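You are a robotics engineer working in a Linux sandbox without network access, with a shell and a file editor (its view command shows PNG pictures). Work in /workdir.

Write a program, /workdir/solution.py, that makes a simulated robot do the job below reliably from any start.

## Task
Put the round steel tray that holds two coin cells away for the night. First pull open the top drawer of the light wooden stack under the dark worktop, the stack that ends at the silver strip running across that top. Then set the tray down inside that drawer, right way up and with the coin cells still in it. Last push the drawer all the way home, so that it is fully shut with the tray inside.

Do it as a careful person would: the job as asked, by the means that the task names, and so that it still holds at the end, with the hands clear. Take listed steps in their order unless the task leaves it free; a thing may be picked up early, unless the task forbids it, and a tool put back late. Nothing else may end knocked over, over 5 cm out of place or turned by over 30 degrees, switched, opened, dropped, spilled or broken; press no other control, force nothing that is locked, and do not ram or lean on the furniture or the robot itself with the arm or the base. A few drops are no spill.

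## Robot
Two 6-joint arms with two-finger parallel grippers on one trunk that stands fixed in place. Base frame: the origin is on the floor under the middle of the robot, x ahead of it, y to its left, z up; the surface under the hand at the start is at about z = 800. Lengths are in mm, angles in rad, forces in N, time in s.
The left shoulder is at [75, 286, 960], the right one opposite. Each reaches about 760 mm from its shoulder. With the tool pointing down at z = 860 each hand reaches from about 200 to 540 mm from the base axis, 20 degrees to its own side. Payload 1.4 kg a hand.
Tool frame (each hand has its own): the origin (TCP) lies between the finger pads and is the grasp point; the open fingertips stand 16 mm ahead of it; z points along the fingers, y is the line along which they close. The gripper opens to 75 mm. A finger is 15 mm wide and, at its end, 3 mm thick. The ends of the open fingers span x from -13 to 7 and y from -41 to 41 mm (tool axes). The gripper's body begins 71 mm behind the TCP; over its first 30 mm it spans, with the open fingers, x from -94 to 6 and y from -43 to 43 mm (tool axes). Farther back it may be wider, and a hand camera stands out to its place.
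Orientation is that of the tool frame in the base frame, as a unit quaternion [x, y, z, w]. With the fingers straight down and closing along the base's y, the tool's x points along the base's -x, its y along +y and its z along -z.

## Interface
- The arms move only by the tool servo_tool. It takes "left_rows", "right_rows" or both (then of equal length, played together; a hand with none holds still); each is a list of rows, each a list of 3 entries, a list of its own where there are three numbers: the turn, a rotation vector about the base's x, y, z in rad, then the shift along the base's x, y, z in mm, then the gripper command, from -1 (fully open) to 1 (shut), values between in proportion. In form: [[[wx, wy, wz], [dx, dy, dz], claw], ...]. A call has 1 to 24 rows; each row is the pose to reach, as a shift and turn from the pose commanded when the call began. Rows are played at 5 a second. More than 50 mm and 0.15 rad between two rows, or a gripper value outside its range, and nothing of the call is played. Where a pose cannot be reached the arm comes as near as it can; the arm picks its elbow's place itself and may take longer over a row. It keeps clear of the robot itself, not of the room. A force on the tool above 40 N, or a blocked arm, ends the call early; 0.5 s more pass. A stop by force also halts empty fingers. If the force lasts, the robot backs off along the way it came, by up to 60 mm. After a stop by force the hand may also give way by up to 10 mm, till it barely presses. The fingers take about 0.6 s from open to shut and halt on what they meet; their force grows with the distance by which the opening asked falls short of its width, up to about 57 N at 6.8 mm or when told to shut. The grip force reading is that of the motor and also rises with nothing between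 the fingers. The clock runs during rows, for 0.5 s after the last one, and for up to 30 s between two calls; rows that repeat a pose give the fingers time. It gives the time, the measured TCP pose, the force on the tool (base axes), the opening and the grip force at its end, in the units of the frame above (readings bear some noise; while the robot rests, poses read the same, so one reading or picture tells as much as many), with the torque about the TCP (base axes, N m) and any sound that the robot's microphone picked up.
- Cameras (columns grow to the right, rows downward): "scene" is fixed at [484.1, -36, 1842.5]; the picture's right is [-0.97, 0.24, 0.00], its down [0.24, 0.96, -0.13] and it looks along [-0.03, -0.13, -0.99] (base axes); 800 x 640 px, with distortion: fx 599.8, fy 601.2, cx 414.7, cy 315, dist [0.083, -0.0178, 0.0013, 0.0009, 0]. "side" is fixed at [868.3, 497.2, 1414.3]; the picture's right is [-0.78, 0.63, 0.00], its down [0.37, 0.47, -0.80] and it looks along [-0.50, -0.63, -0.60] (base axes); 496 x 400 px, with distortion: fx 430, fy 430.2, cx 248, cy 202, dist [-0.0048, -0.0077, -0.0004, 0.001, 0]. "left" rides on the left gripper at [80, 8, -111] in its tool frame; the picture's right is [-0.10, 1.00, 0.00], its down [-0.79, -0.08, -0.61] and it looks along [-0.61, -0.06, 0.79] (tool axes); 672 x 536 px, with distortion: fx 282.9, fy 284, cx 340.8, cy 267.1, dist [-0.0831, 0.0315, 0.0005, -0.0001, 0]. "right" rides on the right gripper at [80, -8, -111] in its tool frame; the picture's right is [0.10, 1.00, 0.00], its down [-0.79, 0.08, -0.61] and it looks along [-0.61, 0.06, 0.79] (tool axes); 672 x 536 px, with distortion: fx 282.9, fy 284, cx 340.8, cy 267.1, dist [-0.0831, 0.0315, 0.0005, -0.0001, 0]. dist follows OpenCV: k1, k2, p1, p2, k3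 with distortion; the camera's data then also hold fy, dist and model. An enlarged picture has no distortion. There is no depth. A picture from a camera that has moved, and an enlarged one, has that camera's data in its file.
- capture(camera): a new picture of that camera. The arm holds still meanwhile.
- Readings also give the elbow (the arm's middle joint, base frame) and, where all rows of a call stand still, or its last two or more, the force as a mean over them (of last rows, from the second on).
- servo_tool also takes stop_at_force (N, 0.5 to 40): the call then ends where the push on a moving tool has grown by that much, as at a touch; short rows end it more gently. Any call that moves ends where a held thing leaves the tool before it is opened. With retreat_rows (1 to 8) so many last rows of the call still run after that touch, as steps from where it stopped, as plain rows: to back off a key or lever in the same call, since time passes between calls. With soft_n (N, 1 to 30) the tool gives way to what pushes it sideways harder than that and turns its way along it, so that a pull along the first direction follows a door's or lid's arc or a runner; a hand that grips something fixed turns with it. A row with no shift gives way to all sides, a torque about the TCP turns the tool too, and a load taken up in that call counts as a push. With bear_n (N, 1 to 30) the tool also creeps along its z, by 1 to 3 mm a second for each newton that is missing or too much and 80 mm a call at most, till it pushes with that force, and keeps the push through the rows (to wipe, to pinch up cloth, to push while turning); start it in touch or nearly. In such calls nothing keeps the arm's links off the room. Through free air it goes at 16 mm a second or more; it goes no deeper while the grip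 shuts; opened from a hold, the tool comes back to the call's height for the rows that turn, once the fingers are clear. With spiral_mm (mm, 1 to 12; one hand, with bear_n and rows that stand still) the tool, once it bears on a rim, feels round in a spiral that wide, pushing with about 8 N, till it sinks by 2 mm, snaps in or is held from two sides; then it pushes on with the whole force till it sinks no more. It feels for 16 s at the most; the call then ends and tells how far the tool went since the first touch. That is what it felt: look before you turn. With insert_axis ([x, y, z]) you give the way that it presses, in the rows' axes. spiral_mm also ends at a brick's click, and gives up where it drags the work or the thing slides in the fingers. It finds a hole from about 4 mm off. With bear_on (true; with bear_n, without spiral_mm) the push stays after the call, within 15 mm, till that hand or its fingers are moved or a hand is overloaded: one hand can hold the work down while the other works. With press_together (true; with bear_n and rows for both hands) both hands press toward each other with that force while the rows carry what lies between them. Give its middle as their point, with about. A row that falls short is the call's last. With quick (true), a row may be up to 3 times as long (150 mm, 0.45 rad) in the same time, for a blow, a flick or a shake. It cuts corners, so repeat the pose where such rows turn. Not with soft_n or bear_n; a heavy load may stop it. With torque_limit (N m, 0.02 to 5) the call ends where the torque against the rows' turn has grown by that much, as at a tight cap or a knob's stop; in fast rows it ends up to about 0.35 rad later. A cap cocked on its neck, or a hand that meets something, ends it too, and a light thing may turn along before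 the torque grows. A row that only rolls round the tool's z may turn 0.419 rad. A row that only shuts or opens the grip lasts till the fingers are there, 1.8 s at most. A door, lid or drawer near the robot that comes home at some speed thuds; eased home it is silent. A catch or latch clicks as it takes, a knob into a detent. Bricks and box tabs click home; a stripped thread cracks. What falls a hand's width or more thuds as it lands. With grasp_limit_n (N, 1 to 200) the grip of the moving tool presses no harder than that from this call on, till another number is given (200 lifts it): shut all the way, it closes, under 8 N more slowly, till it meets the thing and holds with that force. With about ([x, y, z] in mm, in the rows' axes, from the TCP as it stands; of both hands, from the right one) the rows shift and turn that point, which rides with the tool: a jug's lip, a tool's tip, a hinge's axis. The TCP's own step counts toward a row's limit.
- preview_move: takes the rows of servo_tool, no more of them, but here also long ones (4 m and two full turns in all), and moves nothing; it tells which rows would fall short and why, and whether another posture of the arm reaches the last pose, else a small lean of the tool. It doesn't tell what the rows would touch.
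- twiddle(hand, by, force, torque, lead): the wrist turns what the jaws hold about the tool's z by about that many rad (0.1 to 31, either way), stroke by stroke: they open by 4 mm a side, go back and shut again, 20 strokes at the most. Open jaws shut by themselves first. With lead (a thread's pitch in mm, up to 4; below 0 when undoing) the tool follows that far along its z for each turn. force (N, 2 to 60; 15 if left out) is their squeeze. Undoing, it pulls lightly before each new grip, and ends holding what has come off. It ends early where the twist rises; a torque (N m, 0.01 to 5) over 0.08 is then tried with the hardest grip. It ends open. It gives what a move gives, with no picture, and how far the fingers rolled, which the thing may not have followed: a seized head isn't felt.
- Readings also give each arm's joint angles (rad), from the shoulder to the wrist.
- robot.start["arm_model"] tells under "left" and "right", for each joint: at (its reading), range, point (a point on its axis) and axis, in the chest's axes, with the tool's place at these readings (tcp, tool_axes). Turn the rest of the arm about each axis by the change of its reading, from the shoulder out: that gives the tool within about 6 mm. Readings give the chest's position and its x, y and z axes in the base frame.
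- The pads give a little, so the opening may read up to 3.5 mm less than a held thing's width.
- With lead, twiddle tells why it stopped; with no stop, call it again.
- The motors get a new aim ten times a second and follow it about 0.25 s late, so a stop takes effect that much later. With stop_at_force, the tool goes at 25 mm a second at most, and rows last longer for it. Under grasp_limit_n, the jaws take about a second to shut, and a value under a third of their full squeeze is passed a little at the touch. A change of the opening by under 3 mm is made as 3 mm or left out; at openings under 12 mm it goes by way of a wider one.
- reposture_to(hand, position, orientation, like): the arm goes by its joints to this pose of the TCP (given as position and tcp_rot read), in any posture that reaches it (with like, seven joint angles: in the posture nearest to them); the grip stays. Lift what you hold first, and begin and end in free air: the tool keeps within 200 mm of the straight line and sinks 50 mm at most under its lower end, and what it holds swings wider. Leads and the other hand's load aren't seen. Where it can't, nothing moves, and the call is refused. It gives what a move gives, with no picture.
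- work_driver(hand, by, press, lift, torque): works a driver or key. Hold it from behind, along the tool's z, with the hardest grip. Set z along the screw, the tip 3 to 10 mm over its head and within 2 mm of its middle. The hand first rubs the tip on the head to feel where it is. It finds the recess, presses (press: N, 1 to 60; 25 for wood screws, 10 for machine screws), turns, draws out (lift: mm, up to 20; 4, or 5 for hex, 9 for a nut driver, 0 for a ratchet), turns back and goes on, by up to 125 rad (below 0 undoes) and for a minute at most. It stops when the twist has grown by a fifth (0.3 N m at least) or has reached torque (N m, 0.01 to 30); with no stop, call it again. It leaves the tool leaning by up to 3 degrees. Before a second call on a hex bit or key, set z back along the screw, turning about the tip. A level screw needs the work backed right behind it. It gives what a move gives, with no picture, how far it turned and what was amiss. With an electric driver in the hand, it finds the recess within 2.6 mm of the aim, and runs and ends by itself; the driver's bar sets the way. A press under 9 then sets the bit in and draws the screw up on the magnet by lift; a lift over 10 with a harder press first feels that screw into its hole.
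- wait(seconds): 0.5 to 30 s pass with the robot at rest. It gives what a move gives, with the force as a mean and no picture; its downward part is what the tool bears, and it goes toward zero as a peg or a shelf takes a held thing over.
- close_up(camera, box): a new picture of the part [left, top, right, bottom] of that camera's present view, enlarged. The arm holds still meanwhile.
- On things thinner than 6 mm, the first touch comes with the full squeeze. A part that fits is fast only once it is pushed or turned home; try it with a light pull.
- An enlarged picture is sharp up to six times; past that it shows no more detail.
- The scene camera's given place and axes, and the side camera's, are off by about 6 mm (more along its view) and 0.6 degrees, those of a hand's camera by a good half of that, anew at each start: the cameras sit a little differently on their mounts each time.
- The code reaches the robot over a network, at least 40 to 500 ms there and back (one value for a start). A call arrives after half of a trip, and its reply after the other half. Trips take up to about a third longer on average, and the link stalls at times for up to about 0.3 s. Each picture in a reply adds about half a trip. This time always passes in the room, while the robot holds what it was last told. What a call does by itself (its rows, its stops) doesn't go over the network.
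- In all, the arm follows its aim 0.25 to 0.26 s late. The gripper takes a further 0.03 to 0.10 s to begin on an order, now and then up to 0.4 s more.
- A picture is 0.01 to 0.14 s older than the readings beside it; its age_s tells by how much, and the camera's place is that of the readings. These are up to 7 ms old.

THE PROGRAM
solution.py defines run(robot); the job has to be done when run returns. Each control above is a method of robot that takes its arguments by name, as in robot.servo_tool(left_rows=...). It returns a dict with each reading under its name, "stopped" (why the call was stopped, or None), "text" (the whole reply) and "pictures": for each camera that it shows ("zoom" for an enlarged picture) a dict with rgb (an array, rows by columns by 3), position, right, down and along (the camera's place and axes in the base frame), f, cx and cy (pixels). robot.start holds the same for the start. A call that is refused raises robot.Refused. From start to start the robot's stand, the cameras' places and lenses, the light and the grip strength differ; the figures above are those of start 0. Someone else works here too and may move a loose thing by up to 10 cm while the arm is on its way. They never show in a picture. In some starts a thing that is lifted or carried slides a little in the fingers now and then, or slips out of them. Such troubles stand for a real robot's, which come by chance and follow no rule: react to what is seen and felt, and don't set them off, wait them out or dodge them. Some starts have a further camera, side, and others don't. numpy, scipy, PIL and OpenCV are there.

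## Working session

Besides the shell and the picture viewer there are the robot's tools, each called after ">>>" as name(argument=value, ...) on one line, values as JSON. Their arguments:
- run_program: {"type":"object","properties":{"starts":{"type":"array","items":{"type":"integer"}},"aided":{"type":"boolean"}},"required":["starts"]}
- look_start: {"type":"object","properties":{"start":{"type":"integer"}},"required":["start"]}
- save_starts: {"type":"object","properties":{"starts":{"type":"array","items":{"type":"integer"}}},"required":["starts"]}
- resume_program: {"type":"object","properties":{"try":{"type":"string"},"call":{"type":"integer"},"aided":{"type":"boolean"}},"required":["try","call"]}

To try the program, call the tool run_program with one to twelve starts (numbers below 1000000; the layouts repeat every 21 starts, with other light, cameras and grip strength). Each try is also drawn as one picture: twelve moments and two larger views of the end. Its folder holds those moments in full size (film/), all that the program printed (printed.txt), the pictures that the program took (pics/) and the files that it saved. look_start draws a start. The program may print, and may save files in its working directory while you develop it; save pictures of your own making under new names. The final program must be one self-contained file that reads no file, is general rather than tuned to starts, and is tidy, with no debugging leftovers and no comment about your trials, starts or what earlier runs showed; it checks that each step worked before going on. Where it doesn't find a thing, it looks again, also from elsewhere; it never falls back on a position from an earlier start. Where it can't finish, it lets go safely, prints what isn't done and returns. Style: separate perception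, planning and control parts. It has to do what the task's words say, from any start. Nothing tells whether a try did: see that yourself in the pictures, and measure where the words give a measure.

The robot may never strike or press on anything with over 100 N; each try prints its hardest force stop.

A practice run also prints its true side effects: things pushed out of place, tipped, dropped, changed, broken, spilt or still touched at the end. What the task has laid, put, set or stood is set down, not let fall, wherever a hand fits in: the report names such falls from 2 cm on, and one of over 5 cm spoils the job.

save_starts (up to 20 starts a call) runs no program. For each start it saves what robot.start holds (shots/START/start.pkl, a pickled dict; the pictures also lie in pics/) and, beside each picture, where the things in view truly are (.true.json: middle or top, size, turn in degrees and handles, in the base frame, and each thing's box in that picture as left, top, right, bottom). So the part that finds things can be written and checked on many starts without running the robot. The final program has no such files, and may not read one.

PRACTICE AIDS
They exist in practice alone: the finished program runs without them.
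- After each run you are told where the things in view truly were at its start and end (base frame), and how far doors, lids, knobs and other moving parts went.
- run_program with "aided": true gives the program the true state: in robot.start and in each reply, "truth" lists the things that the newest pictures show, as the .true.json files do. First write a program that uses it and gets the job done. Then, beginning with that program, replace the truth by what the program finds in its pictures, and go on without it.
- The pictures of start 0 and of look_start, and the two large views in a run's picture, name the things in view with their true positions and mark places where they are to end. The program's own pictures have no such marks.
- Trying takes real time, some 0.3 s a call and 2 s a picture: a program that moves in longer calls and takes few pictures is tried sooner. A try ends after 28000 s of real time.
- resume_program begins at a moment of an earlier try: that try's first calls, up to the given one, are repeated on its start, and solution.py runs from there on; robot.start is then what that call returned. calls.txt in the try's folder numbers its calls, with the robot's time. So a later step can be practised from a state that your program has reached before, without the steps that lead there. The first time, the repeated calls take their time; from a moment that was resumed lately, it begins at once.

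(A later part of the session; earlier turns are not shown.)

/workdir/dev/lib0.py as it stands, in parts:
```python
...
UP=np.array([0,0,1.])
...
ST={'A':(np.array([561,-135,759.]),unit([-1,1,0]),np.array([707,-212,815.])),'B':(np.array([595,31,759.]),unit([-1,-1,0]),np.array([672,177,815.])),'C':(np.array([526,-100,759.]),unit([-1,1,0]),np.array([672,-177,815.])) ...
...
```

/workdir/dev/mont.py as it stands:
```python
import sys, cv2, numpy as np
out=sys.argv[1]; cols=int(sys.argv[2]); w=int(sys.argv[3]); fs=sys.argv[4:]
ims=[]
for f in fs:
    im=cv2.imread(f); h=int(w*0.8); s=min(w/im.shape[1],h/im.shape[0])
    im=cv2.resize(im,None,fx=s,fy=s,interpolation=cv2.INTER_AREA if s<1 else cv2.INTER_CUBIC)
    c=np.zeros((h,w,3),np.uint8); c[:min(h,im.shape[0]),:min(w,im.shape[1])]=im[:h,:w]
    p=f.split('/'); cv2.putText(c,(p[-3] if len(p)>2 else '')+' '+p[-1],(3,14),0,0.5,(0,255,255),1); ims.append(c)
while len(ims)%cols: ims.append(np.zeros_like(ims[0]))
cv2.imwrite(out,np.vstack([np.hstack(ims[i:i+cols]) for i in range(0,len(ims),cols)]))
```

View /workdir/runs/014_start4/film.png

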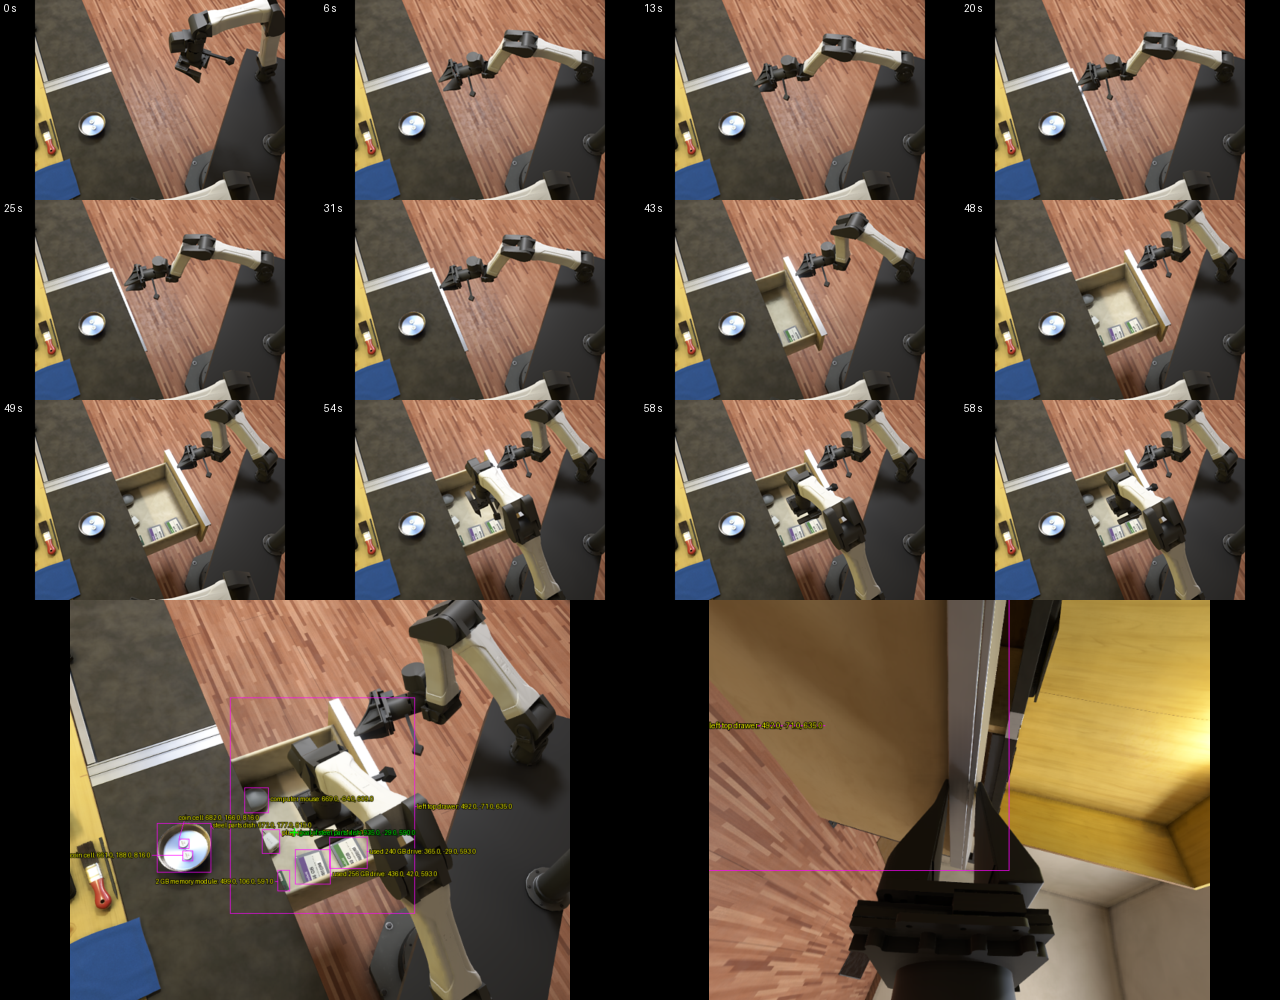

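```bash
cd /workdir; python dev/mont.py /tmp/m.png 2 800 runs/014_start4/pics/051_scene.png runs/014_start4/pics/050_side.png runs/014_start4/pics/053_left.png runs/014_start4/pics/058_left.png; cat runs/014_start4/pics/051_scene.json
```

```text
{"position": [233.8, 494.9, 1870.9], "right": [-0.9328, -0.3604, 0.0], "down": [-0.3161, 0.818, -0.4807], "along": [0.1732, -0.4484, -0.8769], "f": 863.7, "cx": 414.7, "cy": 315.0, "fy": 865.6, "dist": [0.083, -0.0178, 0.0013, 0.0009, 0], "model": "radial", "age_s": 0.108}
```

View /tmp/m.png

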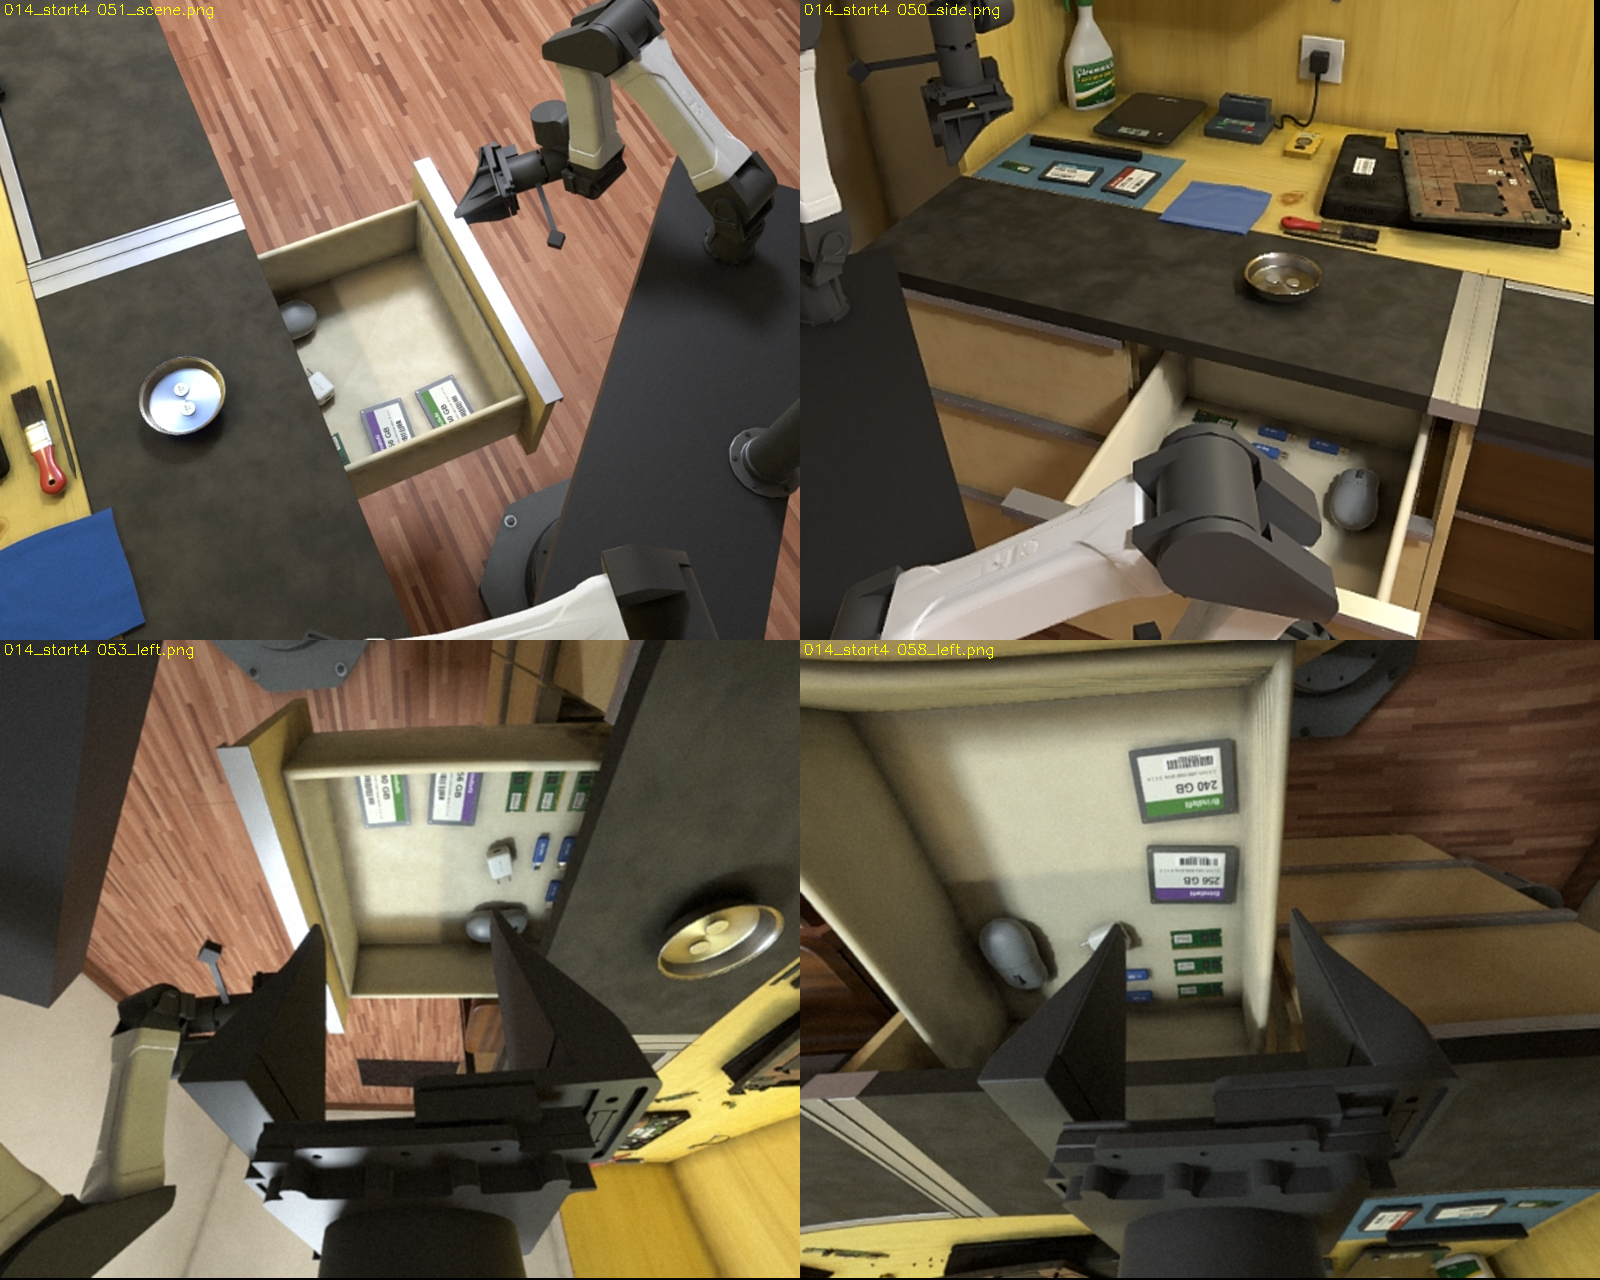

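```bash
cd /workdir; cat dev/meas.py; cat > /tmp/a.py <<'E'
import sys; sys.path.insert(0,'/workdir/dev')
from lib0 import *
import json
pic=json.load(open('/workdir/runs/014_start4/pics/051_scene.json'))
def ray(pic,u,v):
    K=np.array([[pic['f'],0,pic['cx']],[0,pic.get('fy',pic['f']),pic['cy']],[0,0,1]])
    x,y=cv2.undistortPoints(np.array([[[u,v]]],float),K,np.array(pic.get('dist',np.zeros(5)),float)).ravel()
    return np.array(pic['right'])*x+np.array(pic['down'])*y+np.array(pic['along'])
def onz(u,v,z):
    d=ray(pic,u,v); p=np.array(pic['position']); return p+d*(z-p[2])/d[2]
H,out,D=ST['B']; inn=-out; right=np.cross(inn,UP); Hn=H+out*322.2
def loc(P): return np.array([(P-Hn)@inn,(P-Hn)@right,P[2]])
print('floor corner FR',loc(onz(418,250,590)))
for z in (700,710,720,730,740,750): print(z,'FR top',loc(onz(416,206,z)),'FL top',loc(onz(520,396,z)),'FL outer',loc(onz(525,401,z)))
print('handle',loc(onz(429,157,767)),loc(onz(414,163,767)),loc(onz(563,397,767)),loc(onz(546,404,767)))
print('edge',loc(onz(242,205,800)),loc(onz(400,625,800)))
print('dish',loc(onz(182,396,830)),loc(D))
print('ssd',loc(onz(388,428,597)))
E
python /tmp/a.py; python -c "
import cv2
im=cv2.imread('/workdir/runs/014_start4/pics/051_scene.png')[130:520,230:600]
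cv2.imwrite('/tmp/m.png',cv2.resize(im,None,fx=3,fy=3,interpolation=cv2.INTER_CUBIC))"
```

```text
from lib0 import *
import json
def cam(f):
    c=json.load(open(f)); return {k:(np.array(v) if isinstance(v,list) else v) for k,v in c.items()}
def ray(c,u,v): return c['along']+c['right']*(u-c['cx'])/c['f']+c['down']*(v-c['cy'])/c['f']
H=np.array([561,-135,759.]); out=unit([-1,1,0]); inn=-out; right=np.cross(inn,UP)
def hit(c,u,v,r0):
    d=ray(c,u,v); t=(r0-(c['position']-H)@right)/(d@right); p=c['position']+t*d-H
    return np.array([p@out,p@right,p[2]+759])
c=cam('../runs/005_start9/pics/012_zoom.json')
for n,p in dict(lipob=(345,120),lipib=(322,120),liptop=(262,274),topo=(262,324),topi=(122,320),topib=(145,269)).items(): print(n,hit(c,*p,228))
print('wt',hit(c,50,421,252), hit(c,511,299,190))
c=cam('../runs/005_start9/pics/014_zoom.json')
for n,p in dict(lipob=(1022-672,839-537),lipib=(1007-672,835-537),liptop=(993-672,874-537),topo=(997-672,892-537),topi=(929-672,882-537),topib=(936-672,869-537)).items(): print(n,hit(c,*p,228))
c=cam('../runs/005_start9/pics/008_zoom.json')
for n,p in dict(lipob=(1769-1344,211),lipib=(1748-1344,209),liptop=(1682-1344,311),topo=(1679-1344,347),topib=(1574-1344,304)).items(): print(n,hit(c,*p,228))
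print('wt',hit(c,1531-1344,288,252), hit(c,1864-1344,493,190))
floor corner FR [ 52.46 175.53 590.  ]
700 FR top [ 49.74 190.79 700.  ] FL top [  48.44 -182.68  700.  ] FL outer [  45.4  -192.65  700.  ]
710 FR top [ 52.68 184.18 710.  ] FL top [  51.4  -186.11  710.  ] FL outer [  48.39 -195.99  710.  ]
720 FR top [ 55.63 177.57 720.  ] FL top [  54.36 -189.53  720.  ] FL outer [  51.37 -199.32  720.  ]
730 FR top [ 58.58 170.96 730.  ] FL top [  57.32 -192.95  730.  ] FL outer [  54.36 -202.66  730.  ]
740 FR top [ 61.53 164.34 740.  ] FL top [  60.28 -196.37  740.  ] FL outer [  57.34 -206.    740.  ]
750 FR top [ 64.47 157.73 750.  ] FL top [  63.24 -199.8   750.  ] FL outer [  60.33 -209.34  750.  ]
handle [ 11.18 226.22 767.  ] [ 38.24 224.93 767.  ] [  14.76 -230.73  767.  ] [  41.09 -230.53  767.  ]
edge [319.54 232.52 800.  ] [ 340.16 -417.28  800.  ]
dish [488.86 -48.68 830.  ] [479.88 -48.79 815.  ]
ssd [ 231.95 -112.2   597.  ]
```

View /tmp/m.png

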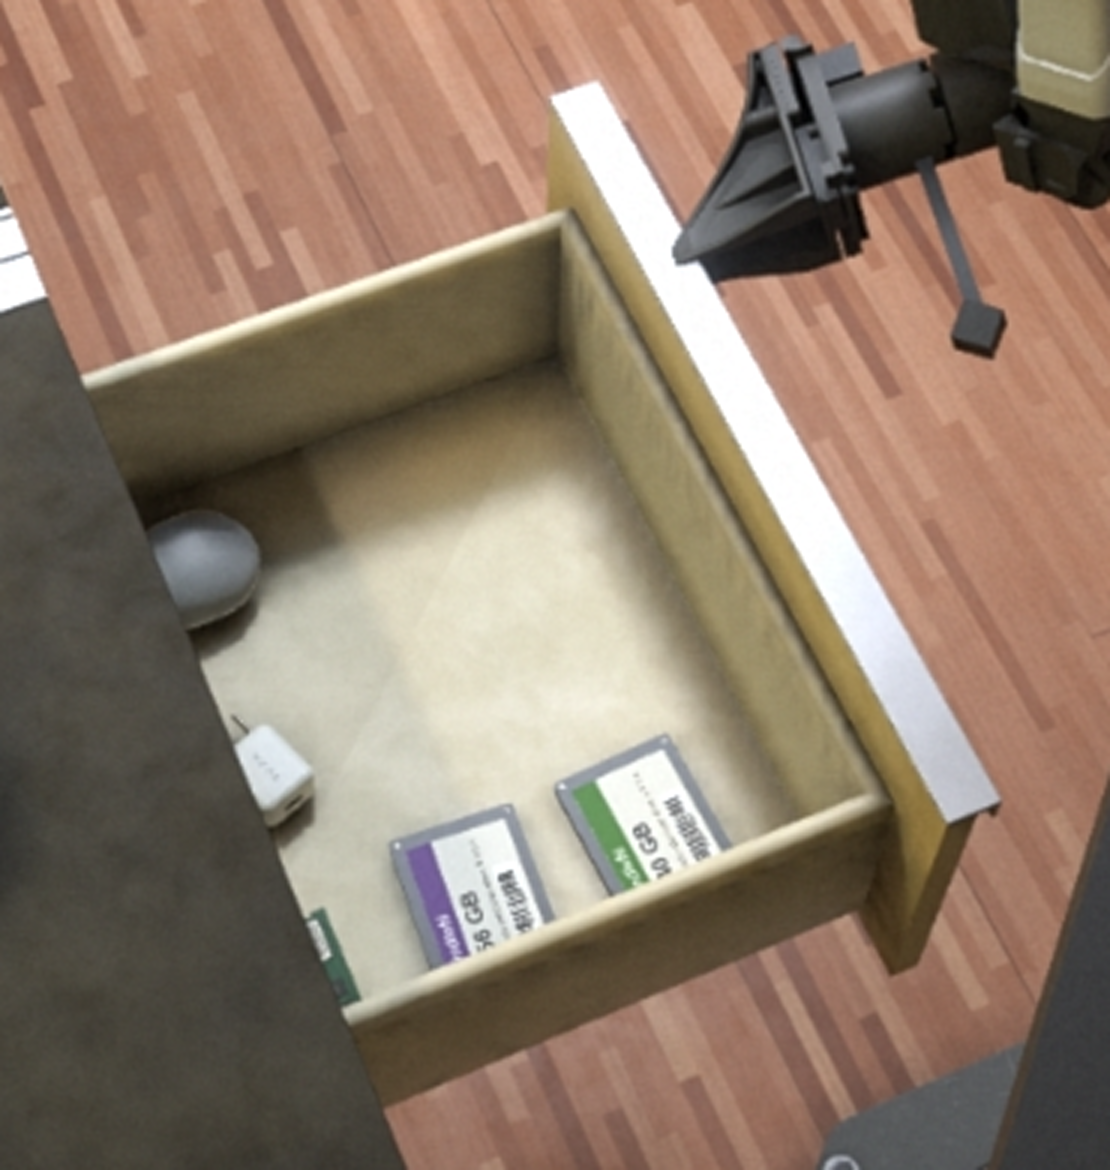

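```bash
mkdir -p /workdir/src; cd /workdir/src; cat > k_kin.py <<'E'
# ---------------------------------------------------------------- kinematics

UP = np.array([0.0, 0.0, 1.0])
SIGN = {"left": 1, "right": -1}
JOINT_RANGE = np.array([[-2.58, 3.02], [-1.536, 2.059], [0.035, 3.054],
                        [-1.536, 1.536], [0.035, 3.107], [-2.059, 2.059]])
UPPER_ARM, FOREARM, FOREARM_BEND = 264.0, np.hypot(245, 60), np.arctan2(60, 245)
WRIST_LINK, SHOULDER_OFFSET = 74.0, 20.0
WRIST_IN_TOOL = np.array([-44.0, 0.0, -166.3])
JOINT_STIFFNESS = np.array([80.0, 80.0, 80.0, 10.0, 10.0, 10.0])  # N m / rad
TIP_AHEAD, FULL_GAP = 16.0, 75.0


def unit(v):
    v = np.asarray(v, float)
    return v / np.linalg.norm(v)


def flat(v):
    return np.array([v[0], v[1], 0.0])


def turned(v, degrees):
    """v turned about the vertical."""
    return Rotation.from_euler("z", degrees, degrees=True).apply(v)


def arm_base(side):
    return np.array([60.0, 300.0 * SIGN[side], 960.0])


def tool_axes(heading, tilt, roll=0.0):
    """Fingers tilted from straight down toward heading, then rolled about themselves (degrees)."""
    h, t = unit(flat(heading)), np.radians(tilt)
    z = h * np.sin(t) - UP * np.cos(t)
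    x = -h * np.cos(t) - UP * np.sin(t)
    return np.column_stack([x, np.cross(z, x), z]) @ Rotation.from_euler("z", roll, degrees=True).as_matrix()


def joints_for(side, p, R):
    """The six joint angles (elbow up) for a tool pose, or None if it lies too far."""
    s = SIGN[side]
    wrist = p + R @ WRIST_IN_TOOL - arm_base(side)
    ahead = unit(flat(wrist))
    z = R[:, 2]
    lean = np.arctan2(z @ ahead, z[2])
    if lean < -1:
        lean += 2 * np.pi
    r = wrist @ ahead - SHOULDER_OFFSET - WRIST_LINK * np.sin(lean)
    h = wrist[2] - WRIST_LINK * np.cos(lean)
    cos_elbow = (r * r + h * h - UPPER_ARM ** 2 - FOREARM ** 2) / (2 * UPPER_ARM * FOREARM)
    if abs(cos_elbow) > 1:
        return None
    elbow = np.arccos(cos_elbow)
    q2 = np.arctan2(r, h) - np.arctan2(FOREARM * np.sin(elbow), UPPER_ARM + FOREARM * cos_elbow)
    q3 = elbow + FOREARM_BEND
    x0 = ahead * np.cos(lean) - UP * np.sin(lean)
    return np.array([-s * np.arctan2(ahead[1], ahead[0]), q2, q3, lean - q2 - q3,
                     np.arccos(np.clip(-s * (z @ np.cross(UP, ahead)), -1, 1)),
                     -s * np.arctan2(np.cross(x0, R[:, 0]) @ z, x0 @ R[:, 0])])


def arm_chain(side, q):
    """Tool position and axes, and each joint's point and axis, at the joint angles q."""
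    s = SIGN[side]
    rest_points = np.array([[60, 300 * s, 919], [80, 300 * s, 960], [80, 300 * s, 1224],
                            [20, 300 * s, 1469], [20, 300 * s, 1543], [20, 300 * s, 1543]], float)
    rest_axes = np.array([[0, 0, -s], [0, 1, 0], [0, 1, 0], [0, 1, 0], [-s, 0, 0], [0, 1, 0]], float)
    R, t, points, axes = np.eye(3), np.zeros(3), [], []
    for point, axis, angle in zip(rest_points, rest_axes, q):
        points.append(R @ point + t)
        axes.append(R @ axis)
        step = Rotation.from_rotvec(axis * angle).as_matrix()
        t = R @ (point - step @ point) + t
        R = R @ step
    tool = R @ np.array([[1, 0, 0], [0, 0, -s], [0, s, 0]], float)
    return points[5] - tool @ WRIST_IN_TOOL, tool, np.array(points), np.array(axes)


def joint_room(q):
    """How far (rad) the joints are from their stops and the elbow from being stretched."""
    if q is None:
        return -1.0
    return min(np.minimum(q - JOINT_RANGE[:, 0], JOINT_RANGE[:, 1] - q).min(), q[2] - FOREARM_BEND - 0.3)


def pose_room(side, p, R):
    return joint_room(joints_for(side, p, R))


def preloaded(side, p, R, at, force):
    """Joint angles to aim at so that the soft arm rests at (p, R) while it exerts force at a point."""
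    q = joints_for(side, p, R)
    if q is None:
        return None
    _, _, points, axes = arm_chain(side, q)
    torque = np.einsum("ij,ij->i", axes, np.cross(at - points, force)) / 1000
    return q + torque / JOINT_STIFFNESS


def blend(start, end, t):
    """The pose a fraction t of the straight way from start to end."""
    turn = Rotation.from_matrix(end[1] @ start[1].T).as_rotvec()
    return start[0] + t * (end[0] - start[0]), Rotation.from_rotvec(t * turn).as_matrix() @ start[1]


def pose_distance(a, b):
    return np.linalg.norm(b[0] - a[0]), Rotation.from_matrix(b[1] @ a[1].T).magnitude()


E
cat > head.py <<'E'
import numpy as np
import cv2
from scipy.spatial.transform import Rotation
E
cat > /tmp/t.py <<'E'
import sys,pickle
sys.path.insert(0,'/workdir/dev')
import lib0
exec(open('/workdir/src/head.py').read()+open('/workdir/src/k_kin.py').read())
for s in range(0,40):
    st=pickle.load(open(f'/workdir/shots/{s}/start.pkl','rb'))
    o=[]
    for h in ('left','right'):
        p=np.array(st[h+'_position']);R=Rotation.from_quat(st[h+'_tcp_rot']).as_matrix()
        q=joints_for(h,p,R); qr=np.array(st[h+'_joint angles'])[[0,1,3,4,5,6]]
        P,RR,_,_=arm_chain(h,qr)
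        o+=[p,np.abs(q-qr).max().round(3),np.linalg.norm(P-p).round(1),np.abs(RR-R).max().round(3)]
    c=st['pictures']['scene']
    print(s,*o,np.array(c['position']),c['f'],list(st['pictures']))
print(st.keys())
E
python /tmp/t.py
```

```text
0 [ 261.9   74.4 1024.2] 0.002 0.3 0.001 [ 235.6 -492.5  984.6] 0.001 0.3 0.002 [ 484.1  -36.  1842.5] 599.8 ['scene', 'right', 'left', 'side']
1 [264.4 462.1 985. ] 0.001 0.3 0.001 [ 291.9 -162.2  986.8] 0.002 0.3 0.002 [  44.7   40.3 1880.7] 650.6 ['scene', 'right', 'left', 'side']
2 [ 265.2   59.6 1016.1] 0.001 0.5 0.002 [ 246.9 -481.6  983.7] 0.002 0.1 0.002 [  39.8 -215.  2159.7] 863.7 ['scene', 'right', 'left', 'side']
3 [267.7  51.6 986.9] 0.001 0.3 0.001 [ 314.5 -236.1 1016.7] 0.001 0.3 0.001 [ 522.8  141.4 1843.2] 863.7 ['scene', 'right', 'left', 'side']
4 [265.2 462.  985.7] 0.002 0.4 0.001 [ 307.4 -126.8  986.4] 0.002 0.3 0.001 [ 233.8  494.9 1870.9] 863.7 ['scene', 'right', 'left', 'side']
5 [310.8 121.8 986.4] 0.002 0.4 0.002 [ 327.2 -219.2  986.6] 0.001 0.2 0.001 [ 471.2 -195.3 1871.2] 791.2 ['scene', 'right', 'left', 'side']
6 [270.7  44.2 987. ] 0.001 0.5 0.001 [ 312.7 -240.2  986. ] 0.002 0.6 0.001 [ 683.2  366.8 2123.5] 863.7 ['scene', 'right', 'left', 'side']
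7 [265.5 463.5 984.6] 0.001 0.4 0.001 [ 312.8 -117.5  987.1] 0.002 0.6 0.002 [ 655.3   25.4 1931.9] 863.7 ['scene', 'right', 'left', 'side']
8 [267.2  60.4 986.8] 0.001 0.2 0.001 [ 246.9 -481.6  984.4] 0.002 0.6 0.003 [ 163.9 -250.4 1827.5] 764.5 ['scene', 'right', 'left', 'side']
9 [263.4  76.1 986.5] 0.002 0.6 0.001 [ 335.7 -205.7  986.7] 0.001 0.3 0.002 [ 543.1  245.7 1819.2] 740.6 ['scene', 'right', 'left', 'side']
10 [265.1 462.  984.2] 0.001 0.3 0.001 [ 291.7 -162.   985.9] 0.001 0.3 0.001 [ 235.5  410.2 1901.9] 863.7 ['scene', 'right', 'left', 'side']
11 [ 253.5   99.7 1019.2] 0.002 0.4 0.002 [ 246.4 -480.8  985.2] 0.001 0.2 0.001 [  77.9 -146.6 1807.1] 863.7 ['scene', 'right', 'left', 'side']
12 [264.5 461.2 986.2] 0.003 0.3 0.003 [ 301.7 -150.3 1023.4] 0.001 0.3 0.001 [  80.9   -8.2 1886.3] 624.2 ['scene', 'right', 'left', 'side']
13 [265.2  68.8 986.6] 0.002 0.7 0.001 [ 329.9 -215.7  986.2] 0.001 0.4 0.001 [ -35.2  -72.  2129.2] 863.7 ['scene', 'right', 'left', 'side']
14 [ 263.1  460.  1008.2] 0.002 0.6 0.002 [ 296.6 -150.6  986.3] 0.001 0.3 0.002 [ 600.6  375.4 1913.3] 863.7 ['scene', 'right', 'left', 'side']
15 [307.2 133.1 986.4] 0.002 0.3 0.003 [ 246.9 -482.7 1027.4] 0.003 0.5 0.001 [  10.9 -295.  1774.2] 812.8 ['scene', 'right', 'left', 'side']
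16 [ 299.1  146.1 1015.4] 0.002 0.3 0.002 [ 300.3 -142.  1028.5] 0.001 0.4 0.001 [ 782.1 -150.5 1847.9] 863.7 ['scene', 'right', 'left', 'side']
17 [261.3  76.  986.8] 0.002 0.4 0.002 [ 246.7 -481.5  985.4] 0.002 0.4 0.003 [  72.    61.1 1777.3] 466.1 ['scene', 'right', 'left', 'side']
18 [ 256.5   98.6 1020.8] 0.002 0.4 0.001 [ 275.6 -187.2 1034.3] 0.002 0.4 0.002 [ 452.9  165.2 1844.2] 863.7 ['scene', 'right', 'left', 'side']
19 [264.9  71.8 986.7] 0.002 0.4 0.002 [ 246.4 -481.3 1021.9] 0.001 0.3 0.001 [ 109.9  -88.5 1813.6] 503.0 ['scene', 'right', 'left', 'side']
20 [264.3  64.  987. ] 0.001 0.4 0.001 [ 247.2 -481.9  985.1] 0.001 0.4 0.001 [ 103.3   30.9 1794.3] 437.8 ['scene', 'right', 'left', 'side']
21 [ 260.    76.2 1008.9] 0.001 0.3 0.001 [ 235.4 -492.  1022.8] 0.002 0.4 0.001 [ 209.7 -335.8 1827.5] 760.9 ['scene', 'right', 'left', 'side']
22 [263.6 461.1 984.6] 0.001 0.3 0.0 [ 299.5 -146.1  986.8] 0.002 0.5 0.002 [ 490.7  284.4 1944.3] 863.7 ['scene', 'right', 'left', 'side']
23 [267.2  59.6 986.6] 0.002 0.7 0.001 [ 246.9 -482.1 1029.8] 0.001 0.6 0.001 [  63.8 -203.5 1801.7] 826.3 ['scene', 'right', 'left', 'side']
24 [264.3  64.  986.7] 0.002 0.4 0.002 [ 234.8 -492.2  985.9] 0.002 0.2 0.002 [ 438.4  -85.4 1850.7] 571.5 ['scene', 'right', 'left', 'side']
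25 [265.2 462.6 985.8] 0.002 0.5 0.001 [ 296.1 -151.   986.5] 0.002 0.7 0.003 [ 147.2  293.7 1902.8] 863.7 ['scene', 'right', 'left', 'side']
26 [262.7  71.3 986.6] 0.002 0.3 0.002 [ 246.2 -480.6  984.9] 0.002 0.4 0.001 [ 420.1  146.3 2169.5] 863.7 ['scene', 'right', 'left', 'side']
27 [ 260.4   86.2 1019.6] 0.001 0.2 0.001 [ 231.5 -487.2 1031.6] 0.001 0.2 0.001 [  98.5 -224.  1806.2] 829.0 ['scene', 'right', 'left', 'side']
28 [ 263.3  458.9 1015.6] 0.001 0.5 0.001 [ 293.4 -160.   986.5] 0.003 0.3 0.002 [ 479.6  284.4 1946.6] 863.7 ['scene', 'right', 'left', 'side']
29 [306.1 130.5 986.7] 0.002 0.4 0.002 [ 246.9 -481.5  984.6] 0.002 0.5 0.002 [ 186.9  -81.6 1832.3] 863.7 ['scene', 'right', 'left', 'side']
30 [315.2 115.3 986.7] 0.001 0.5 0.002 [ 319.  -230.8 1020.3] 0.001 0.6 0.002 [ 360.2  -86.8 1867.7] 799.7 ['scene', 'right', 'left', 'side']
31 [ 263.2  459.5 1010.8] 0.002 0.4 0.002 [ 302.6 -133.8  986. ] 0.003 0.5 0.001 [ 653.6   21.7 1931.1] 863.7 ['scene', 'right', 'left', 'side']
32 [316.  103.5 987.5] 0.001 0.5 0.001 [ 246.8 -481.6 1027. ] 0.001 0.3 0.001 [ 300.4 -169.9 1852.6] 729.0 ['scene', 'right', 'left', 'side']
33 [266.1 462.5 985.6] 0.002 0.8 0.002 [ 315.2 -110.2  986.7] 0.002 0.4 0.001 [ -58.8  364.7 2194.9] 863.7 ['scene', 'right', 'left', 'side']
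34 [263.3  65.9 986.8] 0.001 0.1 0.001 [ 244.2 -478.4 1028.8] 0.001 0.5 0.001 [  54.6 -138.  1798. ] 863.7 ['scene', 'right', 'left', 'side']
35 [ 262.8  459.5 1026.5] 0.001 0.4 0.0 [ 295.1 -153.3  986.3] 0.002 0.6 0.002 [ 611.7  323.2 1922.7] 863.7 ['scene', 'right', 'left', 'side']
36 [314.7 112.4 986.7] 0.002 0.4 0.002 [ 246.4 -481.6  984. ] 0.002 0.5 0.003 [ 115.  -238.3 1816.1] 786.8 ['scene', 'right', 'left', 'side']
37 [265.3 462.6 984.4] 0.001 0.4 0.001 [ 245.2 -116.6 1026.8] 0.001 0.4 0.001 [ 674.6  -88.8 1908.4] 863.7 ['scene', 'right', 'left', 'side']
38 [315.2 105.5 987.3] 0.002 0.6 0.001 [ 246.7 -481.8 1013.7] 0.001 0.5 0.002 [ 312.7  -76.4 1849.9] 623.8 ['scene', 'right', 'left', 'side']
39 [262.3  81.9 986.5] 0.002 0.5 0.002 [ 337.7 -203.6  986.7] 0.003 0.5 0.0 [ 115.4  -31.7 1811.6] 692.7 ['scene', 'right', 'left', 'side']
dict_keys(['stopped', 'text', 'time_s', 'left_position', 'left_tcp_rot', 'left_contact_force', 'left_wrist_torque', 'left_finger_gap', 'left_grasp_force', 'left_joint angles', 'left_elbow', 'right_position', 'right_tcp_rot', 'right_contact_force', 'right_wrist_torque', 'right_finger_gap', 'right_grasp_force', 'right_joint angles', 'right_elbow', 'chest position', 'chest axes', 'pictures', 'arm_model'])
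```

```bash
cd /workdir/src; cat > k_arm.py <<'E'
# ---------------------------------------------------------------- control

class Arm:
    """One arm: keeps track of the commanded pose and turns absolute poses into rows."""

    def __init__(self, robot, side):
        self.robot, self.side, self.reading = robot, side, robot.start
        self.aim = self.pose
        self.opening = self.gap

    def _read(self, name):
        return np.array(self.reading[f"{self.side}_{name}"], float)

    @property
    def pose(self):
        return self._read("position"), Rotation.from_quat(self._read("tcp_rot")).as_matrix()

    @property
    def gap(self):
        return float(self._read("finger_gap"))

    @property
    def force(self):
        return self._read("contact_force")

    def point(self, in_tool):
        p, R = self.pose
        return p + R @ in_tool

    def play(self, poses, **options):
        """Runs through the poses; False if the robot stopped early."""
        claw = float(np.clip(1 - 2 * self.opening / FULL_GAP, -1, 1))
        for first in range(0, len(poses), 24):
            chunk = poses[first:first + 24]
            rows = [[Rotation.from_matrix(R @ self.aim[1].T).as_rotvec().tolist(), (p - self.aim[0]).tolist(), claw]
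                    for p, R in chunk]
            self.reading = self.robot.servo_tool(**{f"{self.side}_rows": rows}, **options)
            if self.reading["stopped"]:
                self.aim = self.pose
                return False
            self.aim = chunk[-1]
        return True

    def line(self, p, R=None, step=30.0, **options):
        """Straight to a pose, step mm a row."""
        goal = (p, self.aim[1] if R is None else R)
        distance, angle = pose_distance(self.aim, goal)
        count = max(1, int(np.ceil(max(distance / step, angle / min(0.13, step / 200)))))
        return self.play([blend(self.aim, goal, (i + 1) / count) for i in range(count)], **options)

    def swing(self, p, R):
        """Through free air to a pose, evenly in the joints."""
        start, end = joints_for(self.side, *self.aim), joints_for(self.side, p, R)
        if start is None or end is None:
            return self.line(p, R)
        poses = [self.aim]
        fine = [arm_chain(self.side, start + t * (end - start))[:2] for t in np.linspace(0, 1, 200)]
        for pose, following in zip(fine, fine[1:]):
            distance, angle = pose_distance(poses[-1], following)
            if distance > 40 or angle > 0.13:
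                poses.append(pose)
        return self.play(poses[1:] + [(p, R)])

    def settle(self, p, tolerance=1.5):
        """Takes up the lag of the soft joints, so that the tool reads p."""
        for _ in range(3):
            error = p - self.pose[0]
            if np.linalg.norm(error) < tolerance or np.linalg.norm(error) > 40:
                break
            self.line(self.aim[0] + error)

    def grip(self, opening, limit=200):
        self.opening = opening
        return self.play([self.aim] * 4, grasp_limit_n=limit)


E
cat > ../dev/dbg.py <<'E'
import pickle
np.set_printoptions(precision=1, suppress=True, linewidth=200)
def things(r):
    t=r.get('truth') or []; return t['things'] if isinstance(t,dict) else t
def tr(r,name): return [x for x in things(r) if x['name']==name]
def true_bench(r):
    d=[x for x in tr(r,'left top drawer') if 'now' in x][0]; out=unit(d['axis'])
    return np.array(d['handles'][0])-out*d['now'],out
E
cat > ../dev/e1.py <<'E'
def run(robot):
    H,out=true_bench(robot.start); D=np.array(tr(robot.start,'steel parts dish')[0]['centre']); D[2]=830
    side=min(SIGN,key=lambda s:np.linalg.norm(flat(D-arm_base(s))))
    a=Arm(robot,side); other=Arm(robot,'left' if side=='right' else 'right')
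    def park(a): a.swing(np.array([230,450.*SIGN[a.side],1020]),tool_axes([1,SIGN[a.side],0],0))
    park(other)
    head=unit(flat(D-arm_base(side)))
    cands=[tool_axes(head,22,r) for r in (90,-90)]
    R=min(cands,key=lambda R:R[:,0]@out)
    z=R[:,2]
    tip=D-head*48.5+UP*-13+R[:,0]*3; G=tip-z*16
    def rep(tag):
        r=robot.capture(camera=side); t=tr(r,'steel parts dish')
        print(tag,'t',a.reading['time_s'],'aim',a.aim[0]-G,'read',a.pose[0]-G,'F',a.force,'gap',a.gap,a.reading[side+'_grasp_force'],a.reading['stopped'],[(x['centre'],x['tilt']) for x in t],[x['centre'] for x in tr(r,'coin cell')])
    print(side,'room',pose_room(side,G,R))
    a.opening=40
    for hgt in (130,80,40):
        p=G-z*hgt
        (a.swing if hgt==130 else a.line)(p,R); a.settle(p); rep('hover %d'%hgt)
    b=a.aim[0]-p
    for hgt in (20,10,5,0,-5,-10,-15,-20):
        a.line(G-z*max(hgt,0)+UP*min(hgt,0)+b,step=5); rep('down %d'%hgt)
    a.line(G,step=5); a.settle(G); rep('G')
    a.grip(0); rep('closed')
    a.line(G+UP*25,step=5); rep('lift')
    a.line(G+UP*60,step=8); rep('lift')
    robot.capture(camera='side'); robot.capture(camera='scene')
    a.line(G+UP*40-head*60,step=15); rep('back')
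    for hgt in (20,10,5,0,-5,-10,-15):
        a.line(G+UP*hgt-head*60,step=5); rep('down %d'%hgt)
    a.grip(30); rep('open')
    a.line(G-head*60-z*80,step=10); rep('away')
E
cat head.py k_kin.py k_arm.py ../dev/dbg.py ../dev/e1.py > ../solution.py
```

```text
(no output)
```

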